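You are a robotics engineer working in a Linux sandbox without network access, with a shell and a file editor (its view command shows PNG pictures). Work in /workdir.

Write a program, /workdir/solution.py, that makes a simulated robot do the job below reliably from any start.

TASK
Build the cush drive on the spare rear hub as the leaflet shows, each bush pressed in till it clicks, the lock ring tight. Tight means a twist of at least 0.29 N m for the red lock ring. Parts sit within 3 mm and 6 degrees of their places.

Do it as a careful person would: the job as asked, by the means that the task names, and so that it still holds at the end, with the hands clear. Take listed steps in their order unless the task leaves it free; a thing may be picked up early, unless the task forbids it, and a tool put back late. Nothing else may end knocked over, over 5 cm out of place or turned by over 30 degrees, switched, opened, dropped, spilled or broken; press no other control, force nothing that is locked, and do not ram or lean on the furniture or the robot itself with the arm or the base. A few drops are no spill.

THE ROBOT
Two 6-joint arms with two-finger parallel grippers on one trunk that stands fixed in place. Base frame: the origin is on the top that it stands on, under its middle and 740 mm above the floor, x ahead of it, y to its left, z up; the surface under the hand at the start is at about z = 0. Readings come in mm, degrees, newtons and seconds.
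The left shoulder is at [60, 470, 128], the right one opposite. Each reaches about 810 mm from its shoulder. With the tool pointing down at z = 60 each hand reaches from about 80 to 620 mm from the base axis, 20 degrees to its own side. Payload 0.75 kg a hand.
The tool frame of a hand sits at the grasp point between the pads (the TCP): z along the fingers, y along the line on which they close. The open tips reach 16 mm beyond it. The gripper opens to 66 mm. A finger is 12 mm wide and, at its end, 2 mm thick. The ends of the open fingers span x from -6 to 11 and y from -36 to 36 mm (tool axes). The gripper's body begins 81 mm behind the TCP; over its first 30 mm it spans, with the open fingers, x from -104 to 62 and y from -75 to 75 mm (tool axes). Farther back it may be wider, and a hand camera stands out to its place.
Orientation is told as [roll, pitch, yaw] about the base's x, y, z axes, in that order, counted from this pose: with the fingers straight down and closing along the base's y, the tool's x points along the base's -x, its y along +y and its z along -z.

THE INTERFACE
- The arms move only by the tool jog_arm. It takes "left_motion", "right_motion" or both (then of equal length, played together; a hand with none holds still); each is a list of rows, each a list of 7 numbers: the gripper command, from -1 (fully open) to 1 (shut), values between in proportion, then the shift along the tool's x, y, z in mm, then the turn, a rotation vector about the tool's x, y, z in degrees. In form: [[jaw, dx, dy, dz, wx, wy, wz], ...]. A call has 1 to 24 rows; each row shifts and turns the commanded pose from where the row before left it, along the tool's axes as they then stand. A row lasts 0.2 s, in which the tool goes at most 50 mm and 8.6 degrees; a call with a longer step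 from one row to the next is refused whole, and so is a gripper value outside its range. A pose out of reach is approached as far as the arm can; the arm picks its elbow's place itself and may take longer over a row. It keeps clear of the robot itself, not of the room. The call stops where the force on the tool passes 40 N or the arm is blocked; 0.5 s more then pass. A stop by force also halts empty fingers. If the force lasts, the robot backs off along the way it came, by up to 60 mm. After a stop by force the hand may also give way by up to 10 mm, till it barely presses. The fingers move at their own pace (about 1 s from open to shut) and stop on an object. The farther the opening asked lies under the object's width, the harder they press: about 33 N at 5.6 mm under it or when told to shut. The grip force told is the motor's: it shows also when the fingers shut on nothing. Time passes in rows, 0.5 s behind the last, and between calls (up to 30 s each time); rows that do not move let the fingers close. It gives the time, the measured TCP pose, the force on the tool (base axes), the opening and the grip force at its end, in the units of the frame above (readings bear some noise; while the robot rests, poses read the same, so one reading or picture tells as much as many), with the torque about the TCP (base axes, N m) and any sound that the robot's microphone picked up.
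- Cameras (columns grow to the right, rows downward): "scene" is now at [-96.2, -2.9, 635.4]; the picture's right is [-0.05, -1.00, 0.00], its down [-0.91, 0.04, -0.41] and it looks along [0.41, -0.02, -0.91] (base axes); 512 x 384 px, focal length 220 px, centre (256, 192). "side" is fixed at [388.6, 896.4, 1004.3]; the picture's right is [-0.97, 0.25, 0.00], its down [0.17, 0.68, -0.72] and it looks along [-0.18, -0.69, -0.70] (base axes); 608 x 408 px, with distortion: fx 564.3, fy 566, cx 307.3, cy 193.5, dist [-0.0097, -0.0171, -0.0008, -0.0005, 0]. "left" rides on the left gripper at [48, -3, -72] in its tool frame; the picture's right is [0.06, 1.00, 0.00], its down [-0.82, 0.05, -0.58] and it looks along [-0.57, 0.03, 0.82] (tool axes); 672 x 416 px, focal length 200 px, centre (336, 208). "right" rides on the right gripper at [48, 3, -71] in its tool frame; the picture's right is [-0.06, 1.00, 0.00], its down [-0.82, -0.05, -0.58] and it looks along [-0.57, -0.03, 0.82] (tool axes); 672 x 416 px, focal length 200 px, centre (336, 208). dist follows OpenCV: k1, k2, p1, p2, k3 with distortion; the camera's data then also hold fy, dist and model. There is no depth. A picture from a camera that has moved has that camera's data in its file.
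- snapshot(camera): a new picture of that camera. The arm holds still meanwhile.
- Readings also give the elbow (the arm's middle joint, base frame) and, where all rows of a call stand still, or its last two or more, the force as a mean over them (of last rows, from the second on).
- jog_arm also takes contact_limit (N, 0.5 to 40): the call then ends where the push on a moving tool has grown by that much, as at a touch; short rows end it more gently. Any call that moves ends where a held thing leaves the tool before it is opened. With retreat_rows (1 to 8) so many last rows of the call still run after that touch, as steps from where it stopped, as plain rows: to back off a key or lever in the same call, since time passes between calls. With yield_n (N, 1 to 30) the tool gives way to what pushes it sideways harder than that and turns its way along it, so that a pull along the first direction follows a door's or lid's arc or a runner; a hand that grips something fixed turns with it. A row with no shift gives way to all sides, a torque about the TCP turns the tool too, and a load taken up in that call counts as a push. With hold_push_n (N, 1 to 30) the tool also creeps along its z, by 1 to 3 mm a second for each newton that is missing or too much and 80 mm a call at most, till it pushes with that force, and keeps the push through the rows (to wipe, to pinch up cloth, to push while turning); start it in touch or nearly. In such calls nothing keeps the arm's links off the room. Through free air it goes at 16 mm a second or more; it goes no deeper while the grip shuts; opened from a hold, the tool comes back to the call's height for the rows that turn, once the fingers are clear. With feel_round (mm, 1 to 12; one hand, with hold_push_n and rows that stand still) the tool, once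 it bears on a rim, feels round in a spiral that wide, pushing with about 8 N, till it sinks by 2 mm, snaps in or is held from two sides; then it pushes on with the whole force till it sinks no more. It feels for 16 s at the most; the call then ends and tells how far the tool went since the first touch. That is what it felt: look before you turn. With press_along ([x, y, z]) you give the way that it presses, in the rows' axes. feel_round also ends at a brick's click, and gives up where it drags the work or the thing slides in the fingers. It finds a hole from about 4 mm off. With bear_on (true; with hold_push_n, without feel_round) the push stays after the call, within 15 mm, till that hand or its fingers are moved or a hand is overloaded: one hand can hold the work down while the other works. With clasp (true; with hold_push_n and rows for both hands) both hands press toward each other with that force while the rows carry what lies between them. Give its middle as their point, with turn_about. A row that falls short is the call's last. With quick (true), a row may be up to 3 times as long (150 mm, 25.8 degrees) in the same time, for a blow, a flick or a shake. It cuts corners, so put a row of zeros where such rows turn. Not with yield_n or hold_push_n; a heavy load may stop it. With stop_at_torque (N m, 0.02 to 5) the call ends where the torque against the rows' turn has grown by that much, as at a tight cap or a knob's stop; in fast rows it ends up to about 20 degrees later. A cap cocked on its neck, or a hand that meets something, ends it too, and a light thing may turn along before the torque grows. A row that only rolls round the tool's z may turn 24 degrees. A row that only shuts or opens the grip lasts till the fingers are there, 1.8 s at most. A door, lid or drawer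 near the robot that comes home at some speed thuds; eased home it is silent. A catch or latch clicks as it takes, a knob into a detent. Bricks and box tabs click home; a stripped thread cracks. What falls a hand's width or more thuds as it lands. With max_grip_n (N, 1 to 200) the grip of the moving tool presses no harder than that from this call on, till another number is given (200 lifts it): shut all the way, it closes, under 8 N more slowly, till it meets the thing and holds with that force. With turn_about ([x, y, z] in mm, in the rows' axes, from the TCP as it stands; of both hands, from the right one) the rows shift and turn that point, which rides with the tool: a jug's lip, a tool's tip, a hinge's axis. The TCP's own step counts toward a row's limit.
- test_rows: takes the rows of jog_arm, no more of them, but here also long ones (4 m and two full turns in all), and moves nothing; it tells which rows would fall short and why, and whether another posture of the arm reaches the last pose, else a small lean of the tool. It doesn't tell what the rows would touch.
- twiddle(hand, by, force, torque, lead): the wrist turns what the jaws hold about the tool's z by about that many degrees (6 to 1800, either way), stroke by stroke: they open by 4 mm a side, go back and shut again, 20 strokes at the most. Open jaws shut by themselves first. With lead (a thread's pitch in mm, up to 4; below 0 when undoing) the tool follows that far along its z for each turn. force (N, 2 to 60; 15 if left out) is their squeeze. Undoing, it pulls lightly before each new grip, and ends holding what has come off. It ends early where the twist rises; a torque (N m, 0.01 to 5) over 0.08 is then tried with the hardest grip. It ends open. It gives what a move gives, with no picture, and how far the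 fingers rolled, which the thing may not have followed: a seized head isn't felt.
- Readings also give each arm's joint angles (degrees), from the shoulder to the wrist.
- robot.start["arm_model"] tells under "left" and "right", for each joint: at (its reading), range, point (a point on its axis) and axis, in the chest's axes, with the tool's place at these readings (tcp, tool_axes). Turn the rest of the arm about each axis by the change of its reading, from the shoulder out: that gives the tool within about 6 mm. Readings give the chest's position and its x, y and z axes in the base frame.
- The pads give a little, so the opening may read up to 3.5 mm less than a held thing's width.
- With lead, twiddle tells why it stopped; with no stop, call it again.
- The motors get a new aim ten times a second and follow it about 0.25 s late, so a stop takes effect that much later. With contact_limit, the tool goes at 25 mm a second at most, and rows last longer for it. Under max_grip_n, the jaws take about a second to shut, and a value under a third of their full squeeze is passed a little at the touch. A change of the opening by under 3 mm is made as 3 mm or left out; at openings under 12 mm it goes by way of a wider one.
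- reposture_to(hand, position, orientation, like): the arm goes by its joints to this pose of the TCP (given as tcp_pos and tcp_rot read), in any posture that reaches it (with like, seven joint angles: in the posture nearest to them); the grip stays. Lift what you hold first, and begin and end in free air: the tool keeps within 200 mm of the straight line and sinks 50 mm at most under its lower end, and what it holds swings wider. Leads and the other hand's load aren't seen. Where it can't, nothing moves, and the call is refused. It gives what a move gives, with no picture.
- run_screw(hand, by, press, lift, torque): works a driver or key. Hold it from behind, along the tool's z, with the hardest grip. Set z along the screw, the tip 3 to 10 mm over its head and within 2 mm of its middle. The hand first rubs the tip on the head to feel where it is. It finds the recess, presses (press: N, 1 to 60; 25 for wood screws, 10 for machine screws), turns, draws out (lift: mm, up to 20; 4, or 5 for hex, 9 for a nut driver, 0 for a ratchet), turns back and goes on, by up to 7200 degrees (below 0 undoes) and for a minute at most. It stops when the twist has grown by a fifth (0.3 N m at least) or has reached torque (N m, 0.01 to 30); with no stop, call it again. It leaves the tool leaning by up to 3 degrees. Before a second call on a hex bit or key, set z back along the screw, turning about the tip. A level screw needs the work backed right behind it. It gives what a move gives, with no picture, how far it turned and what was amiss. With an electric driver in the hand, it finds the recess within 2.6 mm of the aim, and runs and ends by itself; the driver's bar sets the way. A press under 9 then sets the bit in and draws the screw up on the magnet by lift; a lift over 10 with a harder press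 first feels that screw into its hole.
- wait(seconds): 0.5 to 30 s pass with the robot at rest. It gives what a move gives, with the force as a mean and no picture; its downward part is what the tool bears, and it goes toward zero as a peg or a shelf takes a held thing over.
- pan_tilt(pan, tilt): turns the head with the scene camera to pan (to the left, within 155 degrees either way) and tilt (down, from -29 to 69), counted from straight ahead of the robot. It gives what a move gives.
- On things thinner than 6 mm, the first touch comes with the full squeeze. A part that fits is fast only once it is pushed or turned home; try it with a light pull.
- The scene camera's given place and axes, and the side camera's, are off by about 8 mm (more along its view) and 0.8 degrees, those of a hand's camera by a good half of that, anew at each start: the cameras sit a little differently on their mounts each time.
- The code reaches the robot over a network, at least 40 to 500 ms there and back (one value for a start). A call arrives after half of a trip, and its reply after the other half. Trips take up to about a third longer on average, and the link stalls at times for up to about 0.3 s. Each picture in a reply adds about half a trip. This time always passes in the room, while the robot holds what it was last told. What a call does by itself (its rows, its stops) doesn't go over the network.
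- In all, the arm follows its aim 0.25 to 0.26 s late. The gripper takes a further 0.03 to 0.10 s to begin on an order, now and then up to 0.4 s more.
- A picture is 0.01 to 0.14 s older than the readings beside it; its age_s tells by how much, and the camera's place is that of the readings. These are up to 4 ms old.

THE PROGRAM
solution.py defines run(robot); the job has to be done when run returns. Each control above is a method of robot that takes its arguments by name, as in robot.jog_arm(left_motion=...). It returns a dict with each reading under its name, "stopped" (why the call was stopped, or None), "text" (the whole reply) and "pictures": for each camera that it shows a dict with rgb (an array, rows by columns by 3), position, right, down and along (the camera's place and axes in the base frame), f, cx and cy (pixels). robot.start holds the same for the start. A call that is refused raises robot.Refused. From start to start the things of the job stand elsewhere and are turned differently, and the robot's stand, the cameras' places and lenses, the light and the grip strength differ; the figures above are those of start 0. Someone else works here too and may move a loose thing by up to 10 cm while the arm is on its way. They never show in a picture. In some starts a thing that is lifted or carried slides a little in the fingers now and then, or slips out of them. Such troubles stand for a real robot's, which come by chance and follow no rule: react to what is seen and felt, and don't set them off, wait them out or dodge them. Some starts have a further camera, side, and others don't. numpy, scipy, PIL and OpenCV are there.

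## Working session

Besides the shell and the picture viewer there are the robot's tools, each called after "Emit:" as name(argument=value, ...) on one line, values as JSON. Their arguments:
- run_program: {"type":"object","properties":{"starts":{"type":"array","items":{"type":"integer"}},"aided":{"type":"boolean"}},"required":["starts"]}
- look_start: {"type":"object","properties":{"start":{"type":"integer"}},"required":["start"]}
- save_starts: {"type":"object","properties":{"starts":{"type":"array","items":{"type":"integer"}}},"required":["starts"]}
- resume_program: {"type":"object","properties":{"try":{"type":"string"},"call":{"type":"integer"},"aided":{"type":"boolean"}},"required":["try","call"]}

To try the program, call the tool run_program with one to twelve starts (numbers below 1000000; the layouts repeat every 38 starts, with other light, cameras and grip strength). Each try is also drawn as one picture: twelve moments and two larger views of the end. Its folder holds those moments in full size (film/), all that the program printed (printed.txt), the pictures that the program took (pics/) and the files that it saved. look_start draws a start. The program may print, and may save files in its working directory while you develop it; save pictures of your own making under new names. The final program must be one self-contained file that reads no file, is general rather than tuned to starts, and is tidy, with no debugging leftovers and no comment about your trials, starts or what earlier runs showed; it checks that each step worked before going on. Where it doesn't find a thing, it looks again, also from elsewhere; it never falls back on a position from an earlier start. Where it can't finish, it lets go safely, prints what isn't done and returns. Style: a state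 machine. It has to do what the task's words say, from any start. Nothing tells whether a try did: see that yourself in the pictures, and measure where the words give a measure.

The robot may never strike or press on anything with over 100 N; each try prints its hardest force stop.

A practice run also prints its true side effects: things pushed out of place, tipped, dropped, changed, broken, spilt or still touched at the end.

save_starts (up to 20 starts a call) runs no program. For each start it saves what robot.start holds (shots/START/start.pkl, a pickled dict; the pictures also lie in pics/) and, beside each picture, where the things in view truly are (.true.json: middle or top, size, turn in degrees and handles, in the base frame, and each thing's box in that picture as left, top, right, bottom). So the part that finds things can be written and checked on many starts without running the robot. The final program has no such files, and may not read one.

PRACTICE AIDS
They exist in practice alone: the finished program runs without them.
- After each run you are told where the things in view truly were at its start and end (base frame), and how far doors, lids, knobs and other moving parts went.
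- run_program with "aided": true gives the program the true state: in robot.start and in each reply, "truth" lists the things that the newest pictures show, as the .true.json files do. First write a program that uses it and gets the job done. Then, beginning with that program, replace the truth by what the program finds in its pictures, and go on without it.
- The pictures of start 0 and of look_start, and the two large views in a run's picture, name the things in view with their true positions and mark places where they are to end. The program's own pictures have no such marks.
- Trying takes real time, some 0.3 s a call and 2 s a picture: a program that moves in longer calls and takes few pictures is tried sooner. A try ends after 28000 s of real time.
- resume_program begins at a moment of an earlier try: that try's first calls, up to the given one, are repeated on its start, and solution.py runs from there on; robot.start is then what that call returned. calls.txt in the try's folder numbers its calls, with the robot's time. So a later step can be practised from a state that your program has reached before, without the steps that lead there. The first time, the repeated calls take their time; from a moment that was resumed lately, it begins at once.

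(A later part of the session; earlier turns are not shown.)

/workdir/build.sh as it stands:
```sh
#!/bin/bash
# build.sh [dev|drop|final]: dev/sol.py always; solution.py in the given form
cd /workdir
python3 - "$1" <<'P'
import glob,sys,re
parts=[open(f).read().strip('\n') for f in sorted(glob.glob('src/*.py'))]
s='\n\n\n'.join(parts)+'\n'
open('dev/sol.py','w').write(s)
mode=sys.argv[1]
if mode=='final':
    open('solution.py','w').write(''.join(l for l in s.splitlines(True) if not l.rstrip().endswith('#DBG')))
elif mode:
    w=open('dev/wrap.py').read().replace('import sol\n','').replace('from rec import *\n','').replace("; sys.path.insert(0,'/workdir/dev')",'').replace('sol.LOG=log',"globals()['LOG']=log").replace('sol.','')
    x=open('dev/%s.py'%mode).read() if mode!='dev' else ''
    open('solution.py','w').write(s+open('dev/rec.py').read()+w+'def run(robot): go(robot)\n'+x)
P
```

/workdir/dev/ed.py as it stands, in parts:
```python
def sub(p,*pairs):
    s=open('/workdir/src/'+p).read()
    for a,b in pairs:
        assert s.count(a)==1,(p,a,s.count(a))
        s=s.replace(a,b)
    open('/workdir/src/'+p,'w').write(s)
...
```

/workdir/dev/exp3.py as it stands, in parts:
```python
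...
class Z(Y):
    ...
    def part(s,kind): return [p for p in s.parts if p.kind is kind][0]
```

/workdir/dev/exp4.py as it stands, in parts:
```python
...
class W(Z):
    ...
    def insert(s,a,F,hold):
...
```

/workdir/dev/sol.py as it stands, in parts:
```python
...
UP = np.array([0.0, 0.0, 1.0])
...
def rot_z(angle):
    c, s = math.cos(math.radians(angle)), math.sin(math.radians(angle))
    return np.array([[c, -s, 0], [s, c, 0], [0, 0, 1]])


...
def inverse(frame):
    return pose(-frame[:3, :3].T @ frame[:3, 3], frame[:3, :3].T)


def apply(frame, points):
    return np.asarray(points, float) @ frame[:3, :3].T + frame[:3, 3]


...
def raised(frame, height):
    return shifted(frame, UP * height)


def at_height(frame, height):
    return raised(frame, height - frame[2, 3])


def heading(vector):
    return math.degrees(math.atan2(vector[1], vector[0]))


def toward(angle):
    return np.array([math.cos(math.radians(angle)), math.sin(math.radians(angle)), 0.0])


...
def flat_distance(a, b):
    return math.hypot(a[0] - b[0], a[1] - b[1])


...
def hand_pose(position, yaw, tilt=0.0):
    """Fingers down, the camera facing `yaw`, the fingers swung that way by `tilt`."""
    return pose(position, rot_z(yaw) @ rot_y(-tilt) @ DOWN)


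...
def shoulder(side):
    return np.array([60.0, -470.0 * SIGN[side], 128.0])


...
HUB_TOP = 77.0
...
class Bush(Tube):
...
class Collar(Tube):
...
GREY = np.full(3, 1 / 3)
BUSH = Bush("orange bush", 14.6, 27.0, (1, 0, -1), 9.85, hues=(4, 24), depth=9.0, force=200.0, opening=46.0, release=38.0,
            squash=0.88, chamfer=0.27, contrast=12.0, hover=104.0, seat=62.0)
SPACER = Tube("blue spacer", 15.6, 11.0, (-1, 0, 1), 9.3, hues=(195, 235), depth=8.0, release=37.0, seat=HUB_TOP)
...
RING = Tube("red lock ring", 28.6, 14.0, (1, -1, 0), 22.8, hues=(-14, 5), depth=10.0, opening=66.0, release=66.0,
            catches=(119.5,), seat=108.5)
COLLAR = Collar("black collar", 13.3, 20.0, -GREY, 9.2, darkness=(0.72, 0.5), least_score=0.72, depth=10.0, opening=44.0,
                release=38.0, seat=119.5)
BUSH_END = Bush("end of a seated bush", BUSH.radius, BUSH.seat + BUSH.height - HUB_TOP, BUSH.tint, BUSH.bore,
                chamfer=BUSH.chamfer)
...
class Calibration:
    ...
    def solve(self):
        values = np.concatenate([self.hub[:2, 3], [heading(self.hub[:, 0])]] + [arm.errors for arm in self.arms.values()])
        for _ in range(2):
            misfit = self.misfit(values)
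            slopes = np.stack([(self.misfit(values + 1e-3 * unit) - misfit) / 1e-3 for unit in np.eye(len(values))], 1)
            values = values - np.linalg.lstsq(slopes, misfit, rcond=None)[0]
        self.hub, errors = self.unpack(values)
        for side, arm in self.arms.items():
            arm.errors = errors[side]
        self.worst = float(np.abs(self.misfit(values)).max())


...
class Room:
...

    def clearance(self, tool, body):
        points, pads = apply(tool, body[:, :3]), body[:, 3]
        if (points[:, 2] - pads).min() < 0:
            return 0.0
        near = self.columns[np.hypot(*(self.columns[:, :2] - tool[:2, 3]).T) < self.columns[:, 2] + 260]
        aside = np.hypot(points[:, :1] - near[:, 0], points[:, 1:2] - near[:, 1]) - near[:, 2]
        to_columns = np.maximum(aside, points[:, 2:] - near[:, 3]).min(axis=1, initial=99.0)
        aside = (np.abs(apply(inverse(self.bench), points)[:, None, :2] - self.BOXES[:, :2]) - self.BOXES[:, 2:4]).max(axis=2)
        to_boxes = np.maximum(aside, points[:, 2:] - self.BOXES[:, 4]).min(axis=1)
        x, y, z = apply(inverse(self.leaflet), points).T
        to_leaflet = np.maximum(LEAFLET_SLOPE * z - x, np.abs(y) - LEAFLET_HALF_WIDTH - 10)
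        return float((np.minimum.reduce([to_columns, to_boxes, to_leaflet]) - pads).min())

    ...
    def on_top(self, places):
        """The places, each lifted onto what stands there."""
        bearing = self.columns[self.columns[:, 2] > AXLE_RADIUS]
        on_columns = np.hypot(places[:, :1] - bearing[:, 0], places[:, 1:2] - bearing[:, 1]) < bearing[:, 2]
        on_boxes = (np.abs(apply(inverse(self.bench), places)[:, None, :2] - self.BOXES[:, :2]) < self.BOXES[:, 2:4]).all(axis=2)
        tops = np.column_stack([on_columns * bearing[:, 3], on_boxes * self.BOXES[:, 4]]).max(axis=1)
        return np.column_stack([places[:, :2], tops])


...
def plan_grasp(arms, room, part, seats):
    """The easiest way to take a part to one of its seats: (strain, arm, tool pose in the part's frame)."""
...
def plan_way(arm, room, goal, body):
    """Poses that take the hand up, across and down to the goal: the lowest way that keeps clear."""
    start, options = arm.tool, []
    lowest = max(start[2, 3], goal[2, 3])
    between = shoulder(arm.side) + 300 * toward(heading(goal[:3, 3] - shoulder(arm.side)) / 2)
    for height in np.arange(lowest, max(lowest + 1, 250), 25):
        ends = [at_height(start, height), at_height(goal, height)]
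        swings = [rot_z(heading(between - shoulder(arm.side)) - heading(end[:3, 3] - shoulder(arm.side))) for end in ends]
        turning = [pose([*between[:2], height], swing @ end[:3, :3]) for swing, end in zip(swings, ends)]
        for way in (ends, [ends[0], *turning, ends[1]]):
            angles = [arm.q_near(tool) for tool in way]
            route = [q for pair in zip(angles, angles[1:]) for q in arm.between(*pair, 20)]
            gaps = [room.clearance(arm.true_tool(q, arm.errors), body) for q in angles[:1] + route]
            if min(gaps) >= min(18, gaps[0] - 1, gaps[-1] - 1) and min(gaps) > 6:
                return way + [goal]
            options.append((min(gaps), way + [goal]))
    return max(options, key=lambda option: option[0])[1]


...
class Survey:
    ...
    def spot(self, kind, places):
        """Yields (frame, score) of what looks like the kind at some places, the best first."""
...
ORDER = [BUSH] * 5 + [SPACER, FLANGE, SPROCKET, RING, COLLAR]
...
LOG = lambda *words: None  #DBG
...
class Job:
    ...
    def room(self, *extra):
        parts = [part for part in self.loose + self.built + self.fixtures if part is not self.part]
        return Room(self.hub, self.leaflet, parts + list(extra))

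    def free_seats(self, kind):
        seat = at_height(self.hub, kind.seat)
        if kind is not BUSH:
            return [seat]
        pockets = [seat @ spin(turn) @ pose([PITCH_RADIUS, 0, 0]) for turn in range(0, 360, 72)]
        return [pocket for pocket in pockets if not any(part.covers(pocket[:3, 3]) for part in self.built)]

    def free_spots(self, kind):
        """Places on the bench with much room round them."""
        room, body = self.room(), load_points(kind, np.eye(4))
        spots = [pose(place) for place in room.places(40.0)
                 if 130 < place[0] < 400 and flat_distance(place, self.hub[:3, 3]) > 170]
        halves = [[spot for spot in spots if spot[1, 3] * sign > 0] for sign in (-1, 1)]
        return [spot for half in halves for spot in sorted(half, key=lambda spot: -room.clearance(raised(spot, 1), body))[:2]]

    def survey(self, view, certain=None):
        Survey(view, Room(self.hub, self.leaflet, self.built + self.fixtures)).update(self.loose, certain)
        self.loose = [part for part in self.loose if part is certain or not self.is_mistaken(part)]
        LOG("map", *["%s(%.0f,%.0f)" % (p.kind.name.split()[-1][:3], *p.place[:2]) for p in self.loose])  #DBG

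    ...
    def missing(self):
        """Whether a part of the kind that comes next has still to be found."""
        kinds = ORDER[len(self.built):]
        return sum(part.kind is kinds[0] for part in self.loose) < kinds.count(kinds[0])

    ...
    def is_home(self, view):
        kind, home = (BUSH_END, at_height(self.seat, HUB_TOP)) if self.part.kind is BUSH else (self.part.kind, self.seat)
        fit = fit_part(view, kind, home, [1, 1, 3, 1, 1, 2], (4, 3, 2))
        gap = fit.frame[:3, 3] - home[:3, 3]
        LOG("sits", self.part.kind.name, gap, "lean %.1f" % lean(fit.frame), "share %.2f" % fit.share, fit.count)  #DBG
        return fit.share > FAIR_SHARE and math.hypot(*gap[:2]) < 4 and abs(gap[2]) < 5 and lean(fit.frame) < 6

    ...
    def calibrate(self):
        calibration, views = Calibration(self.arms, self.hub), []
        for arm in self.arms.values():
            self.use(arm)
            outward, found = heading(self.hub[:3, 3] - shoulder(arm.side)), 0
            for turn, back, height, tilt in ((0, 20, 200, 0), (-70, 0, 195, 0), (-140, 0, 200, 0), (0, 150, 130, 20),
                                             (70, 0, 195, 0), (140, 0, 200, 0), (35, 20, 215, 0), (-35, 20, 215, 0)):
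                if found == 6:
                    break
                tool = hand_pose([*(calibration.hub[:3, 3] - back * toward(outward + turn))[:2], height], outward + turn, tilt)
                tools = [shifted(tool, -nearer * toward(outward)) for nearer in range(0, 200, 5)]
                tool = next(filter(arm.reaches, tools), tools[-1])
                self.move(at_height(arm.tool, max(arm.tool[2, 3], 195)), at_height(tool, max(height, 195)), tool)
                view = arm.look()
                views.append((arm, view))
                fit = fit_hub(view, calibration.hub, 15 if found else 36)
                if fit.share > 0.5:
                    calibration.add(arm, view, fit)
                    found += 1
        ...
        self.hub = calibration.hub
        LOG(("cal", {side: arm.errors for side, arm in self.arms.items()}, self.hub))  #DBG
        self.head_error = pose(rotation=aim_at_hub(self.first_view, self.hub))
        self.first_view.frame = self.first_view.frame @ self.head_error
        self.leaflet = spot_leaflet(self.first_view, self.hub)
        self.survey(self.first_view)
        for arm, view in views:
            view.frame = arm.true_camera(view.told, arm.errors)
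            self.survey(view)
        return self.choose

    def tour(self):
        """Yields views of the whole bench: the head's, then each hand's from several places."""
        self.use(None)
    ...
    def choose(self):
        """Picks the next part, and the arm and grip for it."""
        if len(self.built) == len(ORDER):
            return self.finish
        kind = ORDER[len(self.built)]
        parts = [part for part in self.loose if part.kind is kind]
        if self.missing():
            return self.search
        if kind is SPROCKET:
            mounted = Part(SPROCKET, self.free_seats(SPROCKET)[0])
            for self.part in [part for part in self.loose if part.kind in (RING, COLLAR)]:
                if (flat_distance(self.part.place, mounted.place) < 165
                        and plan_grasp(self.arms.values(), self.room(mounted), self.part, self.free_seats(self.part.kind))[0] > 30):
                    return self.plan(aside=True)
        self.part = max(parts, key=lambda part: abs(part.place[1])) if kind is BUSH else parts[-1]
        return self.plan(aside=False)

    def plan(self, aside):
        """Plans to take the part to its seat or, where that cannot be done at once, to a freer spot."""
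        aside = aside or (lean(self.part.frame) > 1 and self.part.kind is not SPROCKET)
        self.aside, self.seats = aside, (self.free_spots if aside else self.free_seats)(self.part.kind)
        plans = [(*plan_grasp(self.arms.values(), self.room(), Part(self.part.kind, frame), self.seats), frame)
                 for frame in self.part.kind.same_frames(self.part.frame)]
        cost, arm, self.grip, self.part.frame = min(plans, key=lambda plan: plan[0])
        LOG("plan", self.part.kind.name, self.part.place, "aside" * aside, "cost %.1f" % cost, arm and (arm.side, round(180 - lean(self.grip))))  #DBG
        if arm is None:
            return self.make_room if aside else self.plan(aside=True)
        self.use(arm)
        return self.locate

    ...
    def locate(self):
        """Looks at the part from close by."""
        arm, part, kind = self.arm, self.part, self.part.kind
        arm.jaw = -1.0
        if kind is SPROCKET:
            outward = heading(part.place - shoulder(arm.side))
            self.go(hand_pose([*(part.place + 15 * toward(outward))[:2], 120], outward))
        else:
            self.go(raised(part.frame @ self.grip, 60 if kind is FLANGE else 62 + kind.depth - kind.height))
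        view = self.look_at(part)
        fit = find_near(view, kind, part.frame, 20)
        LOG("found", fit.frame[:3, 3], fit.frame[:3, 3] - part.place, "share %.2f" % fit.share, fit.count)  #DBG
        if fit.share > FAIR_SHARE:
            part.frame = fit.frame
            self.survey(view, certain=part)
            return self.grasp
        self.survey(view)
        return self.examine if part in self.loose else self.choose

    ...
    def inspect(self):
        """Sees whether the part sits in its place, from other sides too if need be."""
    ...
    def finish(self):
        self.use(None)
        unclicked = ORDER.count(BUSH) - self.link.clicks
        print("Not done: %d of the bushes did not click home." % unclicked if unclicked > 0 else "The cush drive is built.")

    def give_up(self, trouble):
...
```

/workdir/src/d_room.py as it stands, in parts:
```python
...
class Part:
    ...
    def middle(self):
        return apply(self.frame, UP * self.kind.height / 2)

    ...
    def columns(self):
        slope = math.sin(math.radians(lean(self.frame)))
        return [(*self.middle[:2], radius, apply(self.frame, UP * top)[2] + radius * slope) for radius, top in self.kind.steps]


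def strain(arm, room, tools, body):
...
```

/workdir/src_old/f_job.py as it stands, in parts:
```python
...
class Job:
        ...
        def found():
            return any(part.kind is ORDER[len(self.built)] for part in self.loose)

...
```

```bash
cd /workdir && ./lg 048_start79 | sed -n 142,184p | cut -c1-190; ./ev 048; ./ev 046
```

```text
[166] == choose 3 t=219
[166] plan orange bush [376.77 95.82 0.] cost 22.2 ('left', 18)
[166] == locate 3 t=219
[169] mv z80.2 [-0.51 -0.51 0.37] [0.3 -0.3 2.5] w65.8
[170] found [388.54 85.97 0.] [11.76 -9.85 0.] share 0.09 9
[170] map spr(356,-308) rin(471,-31) bus(407,75) bus(127,76) spa(210,267) fla(327,187) col(80,-143) bus(377,96)
[170] == examine 3 t=224
[173] mv z73.5 [0.68 -0.39 0.37] [-6.4 6.6 0.] w65.8
[174] tumbled [398.1 76.92 12.87] lean 97 share 0.62 36
[174] map spr(356,-308) rin(471,-30) bus(408,74) bus(127,76) spa(210,267) fla(327,187) col(80,-143) bus(398,77)
[174] plan orange bush [422.33 65.55 9.38] aside cost 20.6 ('left', 62)
[174] == locate 3 t=227
[177] mv z68.7 [0.19 -0.68 0.92] [1.8 -0.6 3.2] w65.8
[178] found [421.59 64.79 7.15] [-0.75 -0.75 -2.24] share 0.37 36
[178] map spr(356,-308) rin(471,-30) bus(407,74) bus(127,76) spa(210,267) fla(327,187) col(80,-143) bus(422,66)
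[178] == examine 3 t=231
[181] mv z70.7 [0.33 0.4 -0.03] [-7.5 8.4 -0.8] w65.8
[182] tumbled [400.92 72.7 0.22] lean 20 share 0.67 66
[182] map spr(356,-308) rin(472,-29) bus(410,73) bus(127,76) spa(210,267) fla(327,187) col(80,-143) bus(401,73)
[182] plan orange bush [400.92 72.7 0.22] aside cost 10.6 ('left', 0)
[182] == locate 3 t=237
[185] mv z76.3 [-0.42 1.3 -0.52] [2.9 -2.9 -2.6] w65.8
[186] found [410.55 72.62 0.04] [9.63 -0.09 -0.18] share 0.98 96
[186] map spr(356,-308) rin(472,-29) bus(410,73) bus(127,76) spa(210,267) fla(327,187) col(80,-143) bus(411,73)
[186] == grasp 3 t=241
[189] mv z70.4 [-0.97 -0.74 -0.64] [1.3 -0.4 3.5] w45.8
[191] mv z52.6 [-0.34 0.17 -0.48] [0.5 -1. 2.6] w45.8
[192] again [-1.27 0.25 -0.15] share 0.97 95
[194] mv z33.6 [-1.39 -0.91 -0.3] [1.5 0.1 3.5] w45.8
[194] == lift 3 t=251
[196] grip w 24.2 [-1.99 -0.8 -0.62] [-6. 6.3 0.2]
[197] mv z25.5 [0.33 -0.67 0.58] [0.1 -1.7 -3.7] w26.7
[198] held [0.13 -0.64 -0.03] [-0.19 -0.76 0.] share 0.47 41
[198] free [-0.37 -0.21 1.12] [0.09 -0.09 0.] share 0.95 76
[198] == carry 3 t=254
[198] seat [130.34 218.5 0.] cost 0.2
[198] == set_down 3 t=254
[201] mv z21.4 [0.59 1.04 1.45] [0.2 -0.2 2.8] w23.9
[203] mv z0.1 [-0.57 -0.02 3.14] [-3. 5.4 25.5] w23.7
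[206] mv z60.4 [0.01 0.36 -3.02] [-0.6 -0.8 -5.] w45.8
[206] == choose 3 t=265
[206] plan orange bush [130.34 218.5 0.] cost 22.0 ('left', 18)
[206] == locate 3 t=265
60 snaps 5 press 2 lower 5 twist 0.1 0.33 0.62 z 104.08 turn 1107 take_b2@167 SLID@306 take_b4@306 
61 snaps 5 press 2 lower 5 twist 0.3 0.53 z 103.51 turn 1088 SLID@76 LEFT[373] thud[373] recove8@373 search8@376 SLID@400 
62 snaps 5 press 2 lower 5 twist 0.33 0.45 0.61 z 103.17 turn 1087 
63 snaps 5 press 0 lower 5 twist 0.14 0.34 0.51 z 103. turn 1108 
64 snaps 5 press 3 lower 5 twist 0.38 0.43 0.56 z 103.46 turn 1377 
65 snaps 5 press 2 lower 5 twist 0.41 0.49 0.58 z 103.66 turn 1063 take_b0@86 
76 snaps 5 press 3 lower 5 twist 0.37 0.46 0.55 z 103.47 turn 1099 LEFT[407] recove8@407 search8@410 
77 snaps 5 press 3 lower 5 twist 0.44 0.49 0.59 z 103.62 turn 1092 
78 snaps 5 press 1 lower 5 twist 0.05 0.26 0.63 z 103.34 turn 1090 
79 snaps 5 press 2 lower 5 twist 0.17 0.51 z 103.66 turn 1092 examin3@170 aside@[174] examin3@178 aside@[182] 
80 snaps 5 press 3 lower 5 twist 0.21 0.48 0.57 z 103.33 turn 1093 SLID@259 
81 snaps 5 press 3 lower 5 twist 0.22 0.5 0.55 z 103.77 turn 1097 take_b3@228 LEFT[398] recove7@398 search7@401 
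47 snaps 5 press 3 lower 5 twist 0.21 0.57 z 103.71 turn 1091 
49 snaps 5 press 2 lower 5 twist 0.4 0.43 0.52 z 103.54 turn 1092 
50 snaps 5 press 1 lower 5 twist 0.1 0.56 z 103.07 turn 1091 SLID@156 SLID@226 examin6@278 
51 snaps 5 press 1 lower 6 twist 0.2 0.45 0.59 z 103.71 turn 1098 examin5@275 aside@[279] 
52 snaps 5 press 2 lower 5 twist 0.26 0.49 0.72 z 103.85 turn 1094 take_b3@252 
53 snaps 5 press 2 lower 5 twist 0.41 0.5 0.64 z 104.05 turn 1116 
54 snaps 5 press 1 lower 5 twist 0.18 0.46 0.58 z 103.87 turn 1093 SLID@218 LEFT[276] recove6@276 search6@279 SLID@439 
55 snaps 5 press 2 lower 5 twist 0.28 0.5 0.61 z 103. turn 1089 take_b2@151 pop[232] 
56 snaps 5 press 0 lower 5 twist 0.23 0.45 0.69 z 103.18 turn 1092 SLID@242 take_b4@242 SLID@307 SLID@396 LEFT[397] recove8@397 search8@400 
57 snaps 5 press 1 lower 5 twist 0.07 0.36 0.57 z 103.72 turn 1093 
58 snaps 5 press 2 lower 5 twist 0.14 0.4 0.56 z 103.7 turn 1098 search0@63 SLID@234 
59 snaps 5 press 0 lower 5 twist 0.11 0.33 0.54 z 103.15 turn 1098 SLID@101 take_b0@101 
```

```bash
cd /workdir && cat dev/ed.py && python3 - <<'E'
import sys; sys.path.insert(0,'dev')
from ed import *
import inspect
print(inspect.getsource(sub))
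E
grep -n "missing" src/*.py; awk 'length>120 && !/#DBG/ {print FILENAME": "FNR": "length}' src/*.py
```

```text
def sub(p,*pairs):
    s=open('/workdir/src/'+p).read()
    for a,b in pairs:
        assert s.count(a)==1,(p,a,s.count(a))
        s=s.replace(a,b)
    open('/workdir/src/'+p,'w').write(s)
def method(p,name,text):
    import re
    s=open('/workdir/src/'+p).read()
    m=re.search(r'^( *)def %s\(.*?\n(?=\n+(?:\1|)\S|\Z)'%name,s,re.S|re.M)
    assert m,name
    open('/workdir/src/'+p,'w').write(s[:m.start()]+text.strip('\n')+'\n'+s[m.end():])
def sub(p,*pairs):
    s=open('/workdir/src/'+p).read()
    for a,b in pairs:
        assert s.count(a)==1,(p,a,s.count(a))
        s=s.replace(a,b)
    open('/workdir/src/'+p,'w').write(s)

src/f_job.py:91:    def missing(self):
src/f_job.py:248:            if not self.missing():
src/f_job.py:271:        if self.missing():
src/b_x_parts.py: 183: 122
src/b_x_parts.py: 192: 121
src/c_arm.py: 248: 122
src/d_room.py: 56: 126
src/d_room.py: 82: 129
src/d_room.py: 104: 127
src/d_room.py: 182: 122
src/f_job.py: 81: 126
src/f_job.py: 122: 121
src/f_job.py: 207: 127
src/f_job.py: 277: 132
src/f_job.py: 575: 124
```

```bash
cd /workdir && cp -r src src_048 && python3 - <<'E'
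import sys; sys.path.insert(0,'dev')
from ed import *
sub('b_x_parts.py',
('''BUSH = Bush("orange bush", 14.6, 27.0, (1, 0, -1), 9.85, hues=(4, 24), depth=9.0, force=200.0, opening=46.0, release=38.0,
            squash=0.88, chamfer=0.27, contrast=12.0, hover=104.0, seat=62.0)''',
'''BUSH = Bush("orange bush", 14.6, 27.0, (1, 0, -1), 9.85, hues=(4, 24), depth=9.0, force=200.0, opening=46.0,
            release=38.0, squash=0.88, chamfer=0.27, contrast=12.0, hover=104.0, seat=62.0)'''),
('''COLLAR = Collar("black collar", 13.3, 20.0, -GREY, 9.2, darkness=(0.72, 0.5), least_score=0.72, depth=10.0, opening=44.0,
                release=38.0, seat=119.5)''',
'''COLLAR = Collar("black collar", 13.3, 20.0, -GREY, 9.2, darkness=(0.72, 0.5), least_score=0.72, depth=10.0,
                opening=44.0, release=38.0, seat=119.5)'''))
sub('c_arm.py',
('''        values = np.concatenate([self.hub[:2, 3], [heading(self.hub[:, 0])]] + [arm.errors for arm in self.arms.values()])
''','''        placing = [*self.hub[:2, 3], heading(self.hub[:, 0])]
        values = np.concatenate([placing] + [arm.errors for arm in self.arms.values()])
'''))
sub('d_room.py',
('''        aside = (np.abs(apply(inverse(self.bench), points)[:, None, :2] - self.BOXES[:, :2]) - self.BOXES[:, 2:4]).max(axis=2)
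        to_boxes = np.maximum(aside, points[:, 2:] - self.BOXES[:, 4]).min(axis=1)
''','''        to_boxes = np.maximum(self.beside_boxes(points), points[:, 2:] - self.BOXES[:, 4]).min(axis=1)
'''),
('''    def clearance(self, tool, body):
''','''    def beside_boxes(self, points):
        """How far each point lies to the side of each box."""
        offsets = apply(inverse(self.bench), points)[:, None, :2] - self.BOXES[:, :2]
        return (np.abs(offsets) - self.BOXES[:, 2:4]).max(axis=2)

    def clearance(self, tool, body):
'''),
('''        on_boxes = (np.abs(apply(inverse(self.bench), places)[:, None, :2] - self.BOXES[:, :2]) < self.BOXES[:, 2:4]).all(axis=2)
''','''        on_boxes = self.beside_boxes(places) < 0
'''),
('''    between = shoulder(arm.side) + 300 * toward(heading(goal[:3, 3] - shoulder(arm.side)) / 2)
''','''    midway = heading(goal[:3, 3] - shoulder(arm.side)) / 2
    between = shoulder(arm.side) + 300 * toward(midway)
'''),
('''        swings = [rot_z(heading(between - shoulder(arm.side)) - heading(end[:3, 3] - shoulder(arm.side))) for end in ends]
''','''        swings = [rot_z(midway - heading(end[:3, 3] - shoulder(arm.side))) for end in ends]
'''))
sub('f_job.py',
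('''        halves = [[spot for spot in spots if spot[1, 3] * sign > 0] for sign in (-1, 1)]
        return [spot for half in halves for spot in sorted(half, key=lambda spot: -room.clearance(raised(spot, 1), body))[:2]]
''','''        spots.sort(key=lambda spot: -room.clearance(raised(spot, 1), body))
        halves = [[spot for spot in spots if spot[1, 3] * sign > 0] for sign in (-1, 1)]
        return [spot for half in halves for spot in half[:2]]
'''),
('''        kind, home = (BUSH_END, at_height(self.seat, HUB_TOP)) if self.part.kind is BUSH else (self.part.kind, self.seat)
''','''        kind, home = self.part.kind, self.seat
        if kind is BUSH:
            kind, home = BUSH_END, at_height(home, HUB_TOP)
'''),
('''                tool = hand_pose([*(calibration.hub[:3, 3] - back * toward(outward + turn))[:2], height], outward + turn, tilt)
''','''                place = at_height(calibration.hub, height)[:3, 3] - back * toward(outward + turn)
                tool = hand_pose(place, outward + turn, tilt)
'''),
('''            for self.part in [part for part in self.loose if part.kind in (RING, COLLAR)]:
                if (flat_distance(self.part.place, mounted.place) < 165
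                        and plan_grasp(self.arms.values(), self.room(mounted), self.part, self.free_seats(self.part.kind))[0] > 30):
                    return self.plan(aside=True)
''','''            near = [part for part in self.loose if flat_distance(part.place, mounted.place) < 165]
            for self.part in [part for part in near if part.kind in (RING, COLLAR)]:
                seats = self.free_seats(self.part.kind)
                if plan_grasp(self.arms.values(), self.room(mounted), self.part, seats)[0] > 30:
                    return self.plan(aside=True)
'''),
('''        """Picks the next part, and the arm and grip for it."""
''','''        """Picks the next part; what the sprocket would put out of reach is moved away before it goes on."""
'''),
('''        print("Not done: %d of the bushes did not click home." % unclicked if unclicked > 0 else "The cush drive is built.")
''','''        if unclicked > 0:
            print("Not done: %d of the bushes did not click home." % unclicked)
        else:
            print("The cush drive is built.")
'''),
('''    def missing(self):
        """Whether a part of the kind that comes next has still to be found."""
        kinds = ORDER[len(self.built):]
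        return sum(part.kind is kinds[0] for part in self.loose) < kinds.count(kinds[0])
''','''    def surplus(self, kind):
        """How many more parts of a kind are believed to lie about than are still needed."""
        return sum(part.kind is kind for part in self.loose) - ORDER[len(self.built):].count(kind)
'''),
('''            if not self.missing():
''','''            if self.surplus(kind) >= 0:
'''),
('''        if self.missing():
''','''        if self.surplus(kind) < 0:
'''),
('''        self.survey(view)
        return self.examine if part in self.loose else self.choose
''','''        self.survey(view)
        if part in self.loose and self.surplus(kind) > 0:
            self.loose.remove(part)
        return self.examine if part in self.loose else self.choose
'''),
('''        """Looks at the part from close by."""
''','''        """Looks at the part from close by; it may have been moved since it was last seen."""
'''),
('''        cost, arm, self.grip, self.part.frame = min(plans, key=lambda plan: plan[0])
        LOG("plan", self.part.kind.name, self.part.place, "aside" * aside, "cost %.1f" % cost,''',
'''        arm, self.grip, self.part.frame = min(plans, key=lambda plan: plan[0])[1:]
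        LOG("plan", self.part.kind.name, self.part.place, "aside" * aside, "cost %.1f" % min(p[0] for p in plans),'''),
)
E
awk 'length>120 && !/#DBG/ {print FILENAME": "FNR": "length}' src/*.py; ./build.sh dev; python3 -m pyflakes dev/sol.py 2>&1 | head; sed -n 1,40p dev/t37.py
```

```text
src/d_room.py: 108: 127
python3.13: No module named pyflakes
from st import start
from ds import *
exec(open('/workdir/dev/t36.py').read().split('for k in STARTS')[0])
class RB: Refused=Exception
for k in range(28):
    s,T=start(k);P=parts_of(T);v=View(s['pictures']['scene']);hub,_=spot_hub(v);room=Room(hub,spot_leaflet(v,hub),[]);L=[];Survey(v,room).update(L)
    d=diff(L,P)
    r=RB();r.start=s;j=Job(r);j.hub=hub;j.leaflet=room.leaflet;j.loose=P;j.use=lambda a:setattr(j,'arm',a);out=[]
    import sol
    sol.LOG=lambda *a:out.append('%s%s:%s'%(a[3],a[4][5:],a[5] and a[5][0][0]+str(a[5][1]))) if a[0]=='plan' else None
    t=time.time()
    while len(j.built)<10:
        j.choose();c,F=best_placing(j.arm,j.room(),j.part.kind,j.grip,j.seats);j.part.frame=F
        if not j.aside: j.loose.remove(j.part);j.built.append(j.part)
    print(k,*(d if d[1] or d[2] else ''),*out,'%.0fs'%(time.time()-t))
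```

```bash
cd /workdir && python3 - <<'E'
import sys; sys.path.insert(0,'dev')
from ed import *
sub('d_room.py',
('''        return [(*self.middle[:2], radius, apply(self.frame, UP * top)[2] + radius * slope) for radius, top in self.kind.steps]
''','''        return [(*self.middle[:2], radius, apply(self.frame, UP * top)[2] + radius * slope)
                for radius, top in self.kind.steps]
'''))
sub('f_job.py',
('''        self.survey(view)
        if part in self.loose and self.surplus(kind) > 0:
''','''        before = max(self.surplus(kind), 0)
        self.survey(view)
        if part in self.loose and self.surplus(kind) > before:
'''))
E
./build.sh dev; cd dev; export OMP_NUM_THREADS=1; timeout 500 python3 t37.py | cut -c1-150 | head -30
```

```text
0 6.5:l0 6.9:l0 6.6:r0 13.5:l0 7.1:r0 7.1:l0 1.2:l0 10.8:r0 9.4:r10 11.2:r0 1s
1 6.3:l0 7.1:l0 14.9:l0 22.4:l18 21.9:r26 13.0:l10 4.9:r0 10.2:r0 3.1:r0 12.4:l10 1s
2 6.5:l0 6.9:l0 13.6:l0 20.1:l18 7.3:r0 8.1:r0 5.8:l10 10.8:r0 11.6:r0 11.3:r10 1s
3 6.6:l0 7.0:l0 11.5:l0 19.5:l18 6.8:r0 11.5:l0 5.9:l10 10.6:r0 15.3:r18 6.0:r0 1s
4 n11 err 9 [] [('black collar', array([583., 275.]))] 7.2:l0 7.3:l0 6.4:r0 19.6:r18 14.8:r10 15.6:l10 10.4:l18 10.1:r0 3.0:r0 7.6:r0 1s
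5 n10 err 17 ['black collar'] [('black collar', array([ 315., -395.]))] 6.5:r0 6.6:l0 6.8:l0 7.1:r0 14.4:r10 13.6:l10 9.2:l10 10.1:r0 3.3:r0 5.9:r0 1s
6 6.4:l0 6.9:l0 6.8:r0 7.5:r0 12.4:r0 8.5:l0 5.8:l10 10.9:r0 6.9:r0 6.9:r0 1s
7 6.3:l0 7.1:l0 8.1:l0 12.8:r10 19.8:l18 7.0:l0 1.9:l0 10.8:r0 8.4:r10 11.3:r10 1s
8 n9 err 17 ['orange bush'] [] 14.5:l18 7.1:l0 8.1:l0 9.5:l0 14.7:l10 7.0:l0 0.1:l0 11.1:r0 13.0:r18 20.7:r26 1s
9 6.8:l0 7.1:l0 8.3:l0 6.8:r0 14.2:r10 8.2:l0 5.4:l10 10.8:r0 4.7:r0 6.9:r0 1s
10 n11 err 15 ['black collar'] [('black collar', array([ 296., -384.])), ('black collar', array([534., 307.]))] 6.6:l0 6.7:l0 19.7:l18 20.2:l18 7.1:r0
11 6.5:l0 7.3:l0 8.3:l0 6.8:r0 20.2:r18 7.0:l0 0.3:l0 10.8:r0 8.3:r10 6.0:l0 1s
12 n10 err 19 ['red lock ring'] [('red lock ring', array([ 236., -317.]))] 10.8:l0 7.0:l0 6.6:r0 8.5:l0 7.2:r0 7.1:l0 0.7:l0 10.8:r0 7.1:r0 10.6:r0 1s
13 6.6:l0 6.9:l0 8.3:l0 8.4:l0 13.8:r10 7.1:l0 0.1:l0 10.7:r0 8.4:r10 11.4:r10 1s
14 7.0:l0 7.1:r0 7.6:l0 7.2:r0 14.4:r10 7.9:r0 10.0:l18 9.7:r0 3.0:r0 5.9:r0 1s
15 6.5:l0 7.0:l0 8.2:l0 6.7:r0 8.7:l0 7.0:l0 0.1:l0 10.8:r0 8.8:r10 10.3:l0 1s
16 6.1:l0 7.3:l0 8.1:l0 9.5:l0 14.3:r10 6.9:l0 0.3:l0 10.9:r0 5.7:l0 15.4:r18 1s
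17 9.8:l0 10.1:l0 14.1:r10 7.2:r0 8.8:r0 16.9:l18 11.5:l18 10.1:r0 3.2:r0 7.7:r0 1s
18 11.6:l10 12.2:l10 6.5:r0 15.5:r10 11.5:r0 18.0:l18 13.8:l26 9.9:r0 5.7:r0 6.5:r0 1s
19 6.4:l0 7.7:l0 10.2:r0 19.4:l10 8.9:r0 11.2:l0 5.9:l10 10.6:r0 5.6:r0 6.4:r0 1s
20 6.2:l0 7.2:l0 8.1:l0 8.6:l0 13.6:l0 7.0:l0 0.3:l0 11.3:r0 4.8:l0 15.7:r18 1s
21 15.0:l18 6.8:l0 9.9:l0 8.9:l0 17.9:r10 7.3:l0 0.2:l0 10.7:r0 8.3:r10 11.4:r10 1s
22 6.5:l0 7.2:l0 8.5:l0 6.9:r0 16.4:r10 7.1:l0 1.8:l0 10.9:r0 4.8:r0 8.2:r0 1s
23 6.7:l0 6.8:l0 8.8:l0 9.7:l0 9.5:r0 7.6:l0 3.8:l0 10.2:r0 6.8:r0 12.6:r10 1s
24 n9 err 17 ['orange bush'] [] 6.4:l0 7.0:l0 8.3:l0 6.9:r0 12.8:r0 8.3:l0 4.5:l0 10.9:r0 5.5:r0 24.0:r18 1s
25 6.7:l0 6.7:l0 9.3:l0 10.1:l0 6.8:r0 7.1:r0 4.2:l0 10.2:r0 4.5:r0 22.5:r26 1s
26 n10 err 19 ['drive flange', 'orange bush', 'orange bush', 'orange bush', 'red lock ring'] [('red lock ring', array([493., 105.])), ('orange bush', 
27 6.7:l0 6.2:r0 6.7:l0 8.6:l0 12.7:r10 7.2:l0 2.1:l0 10.9:r0 9.3:r10 11.2:r10 1s
```

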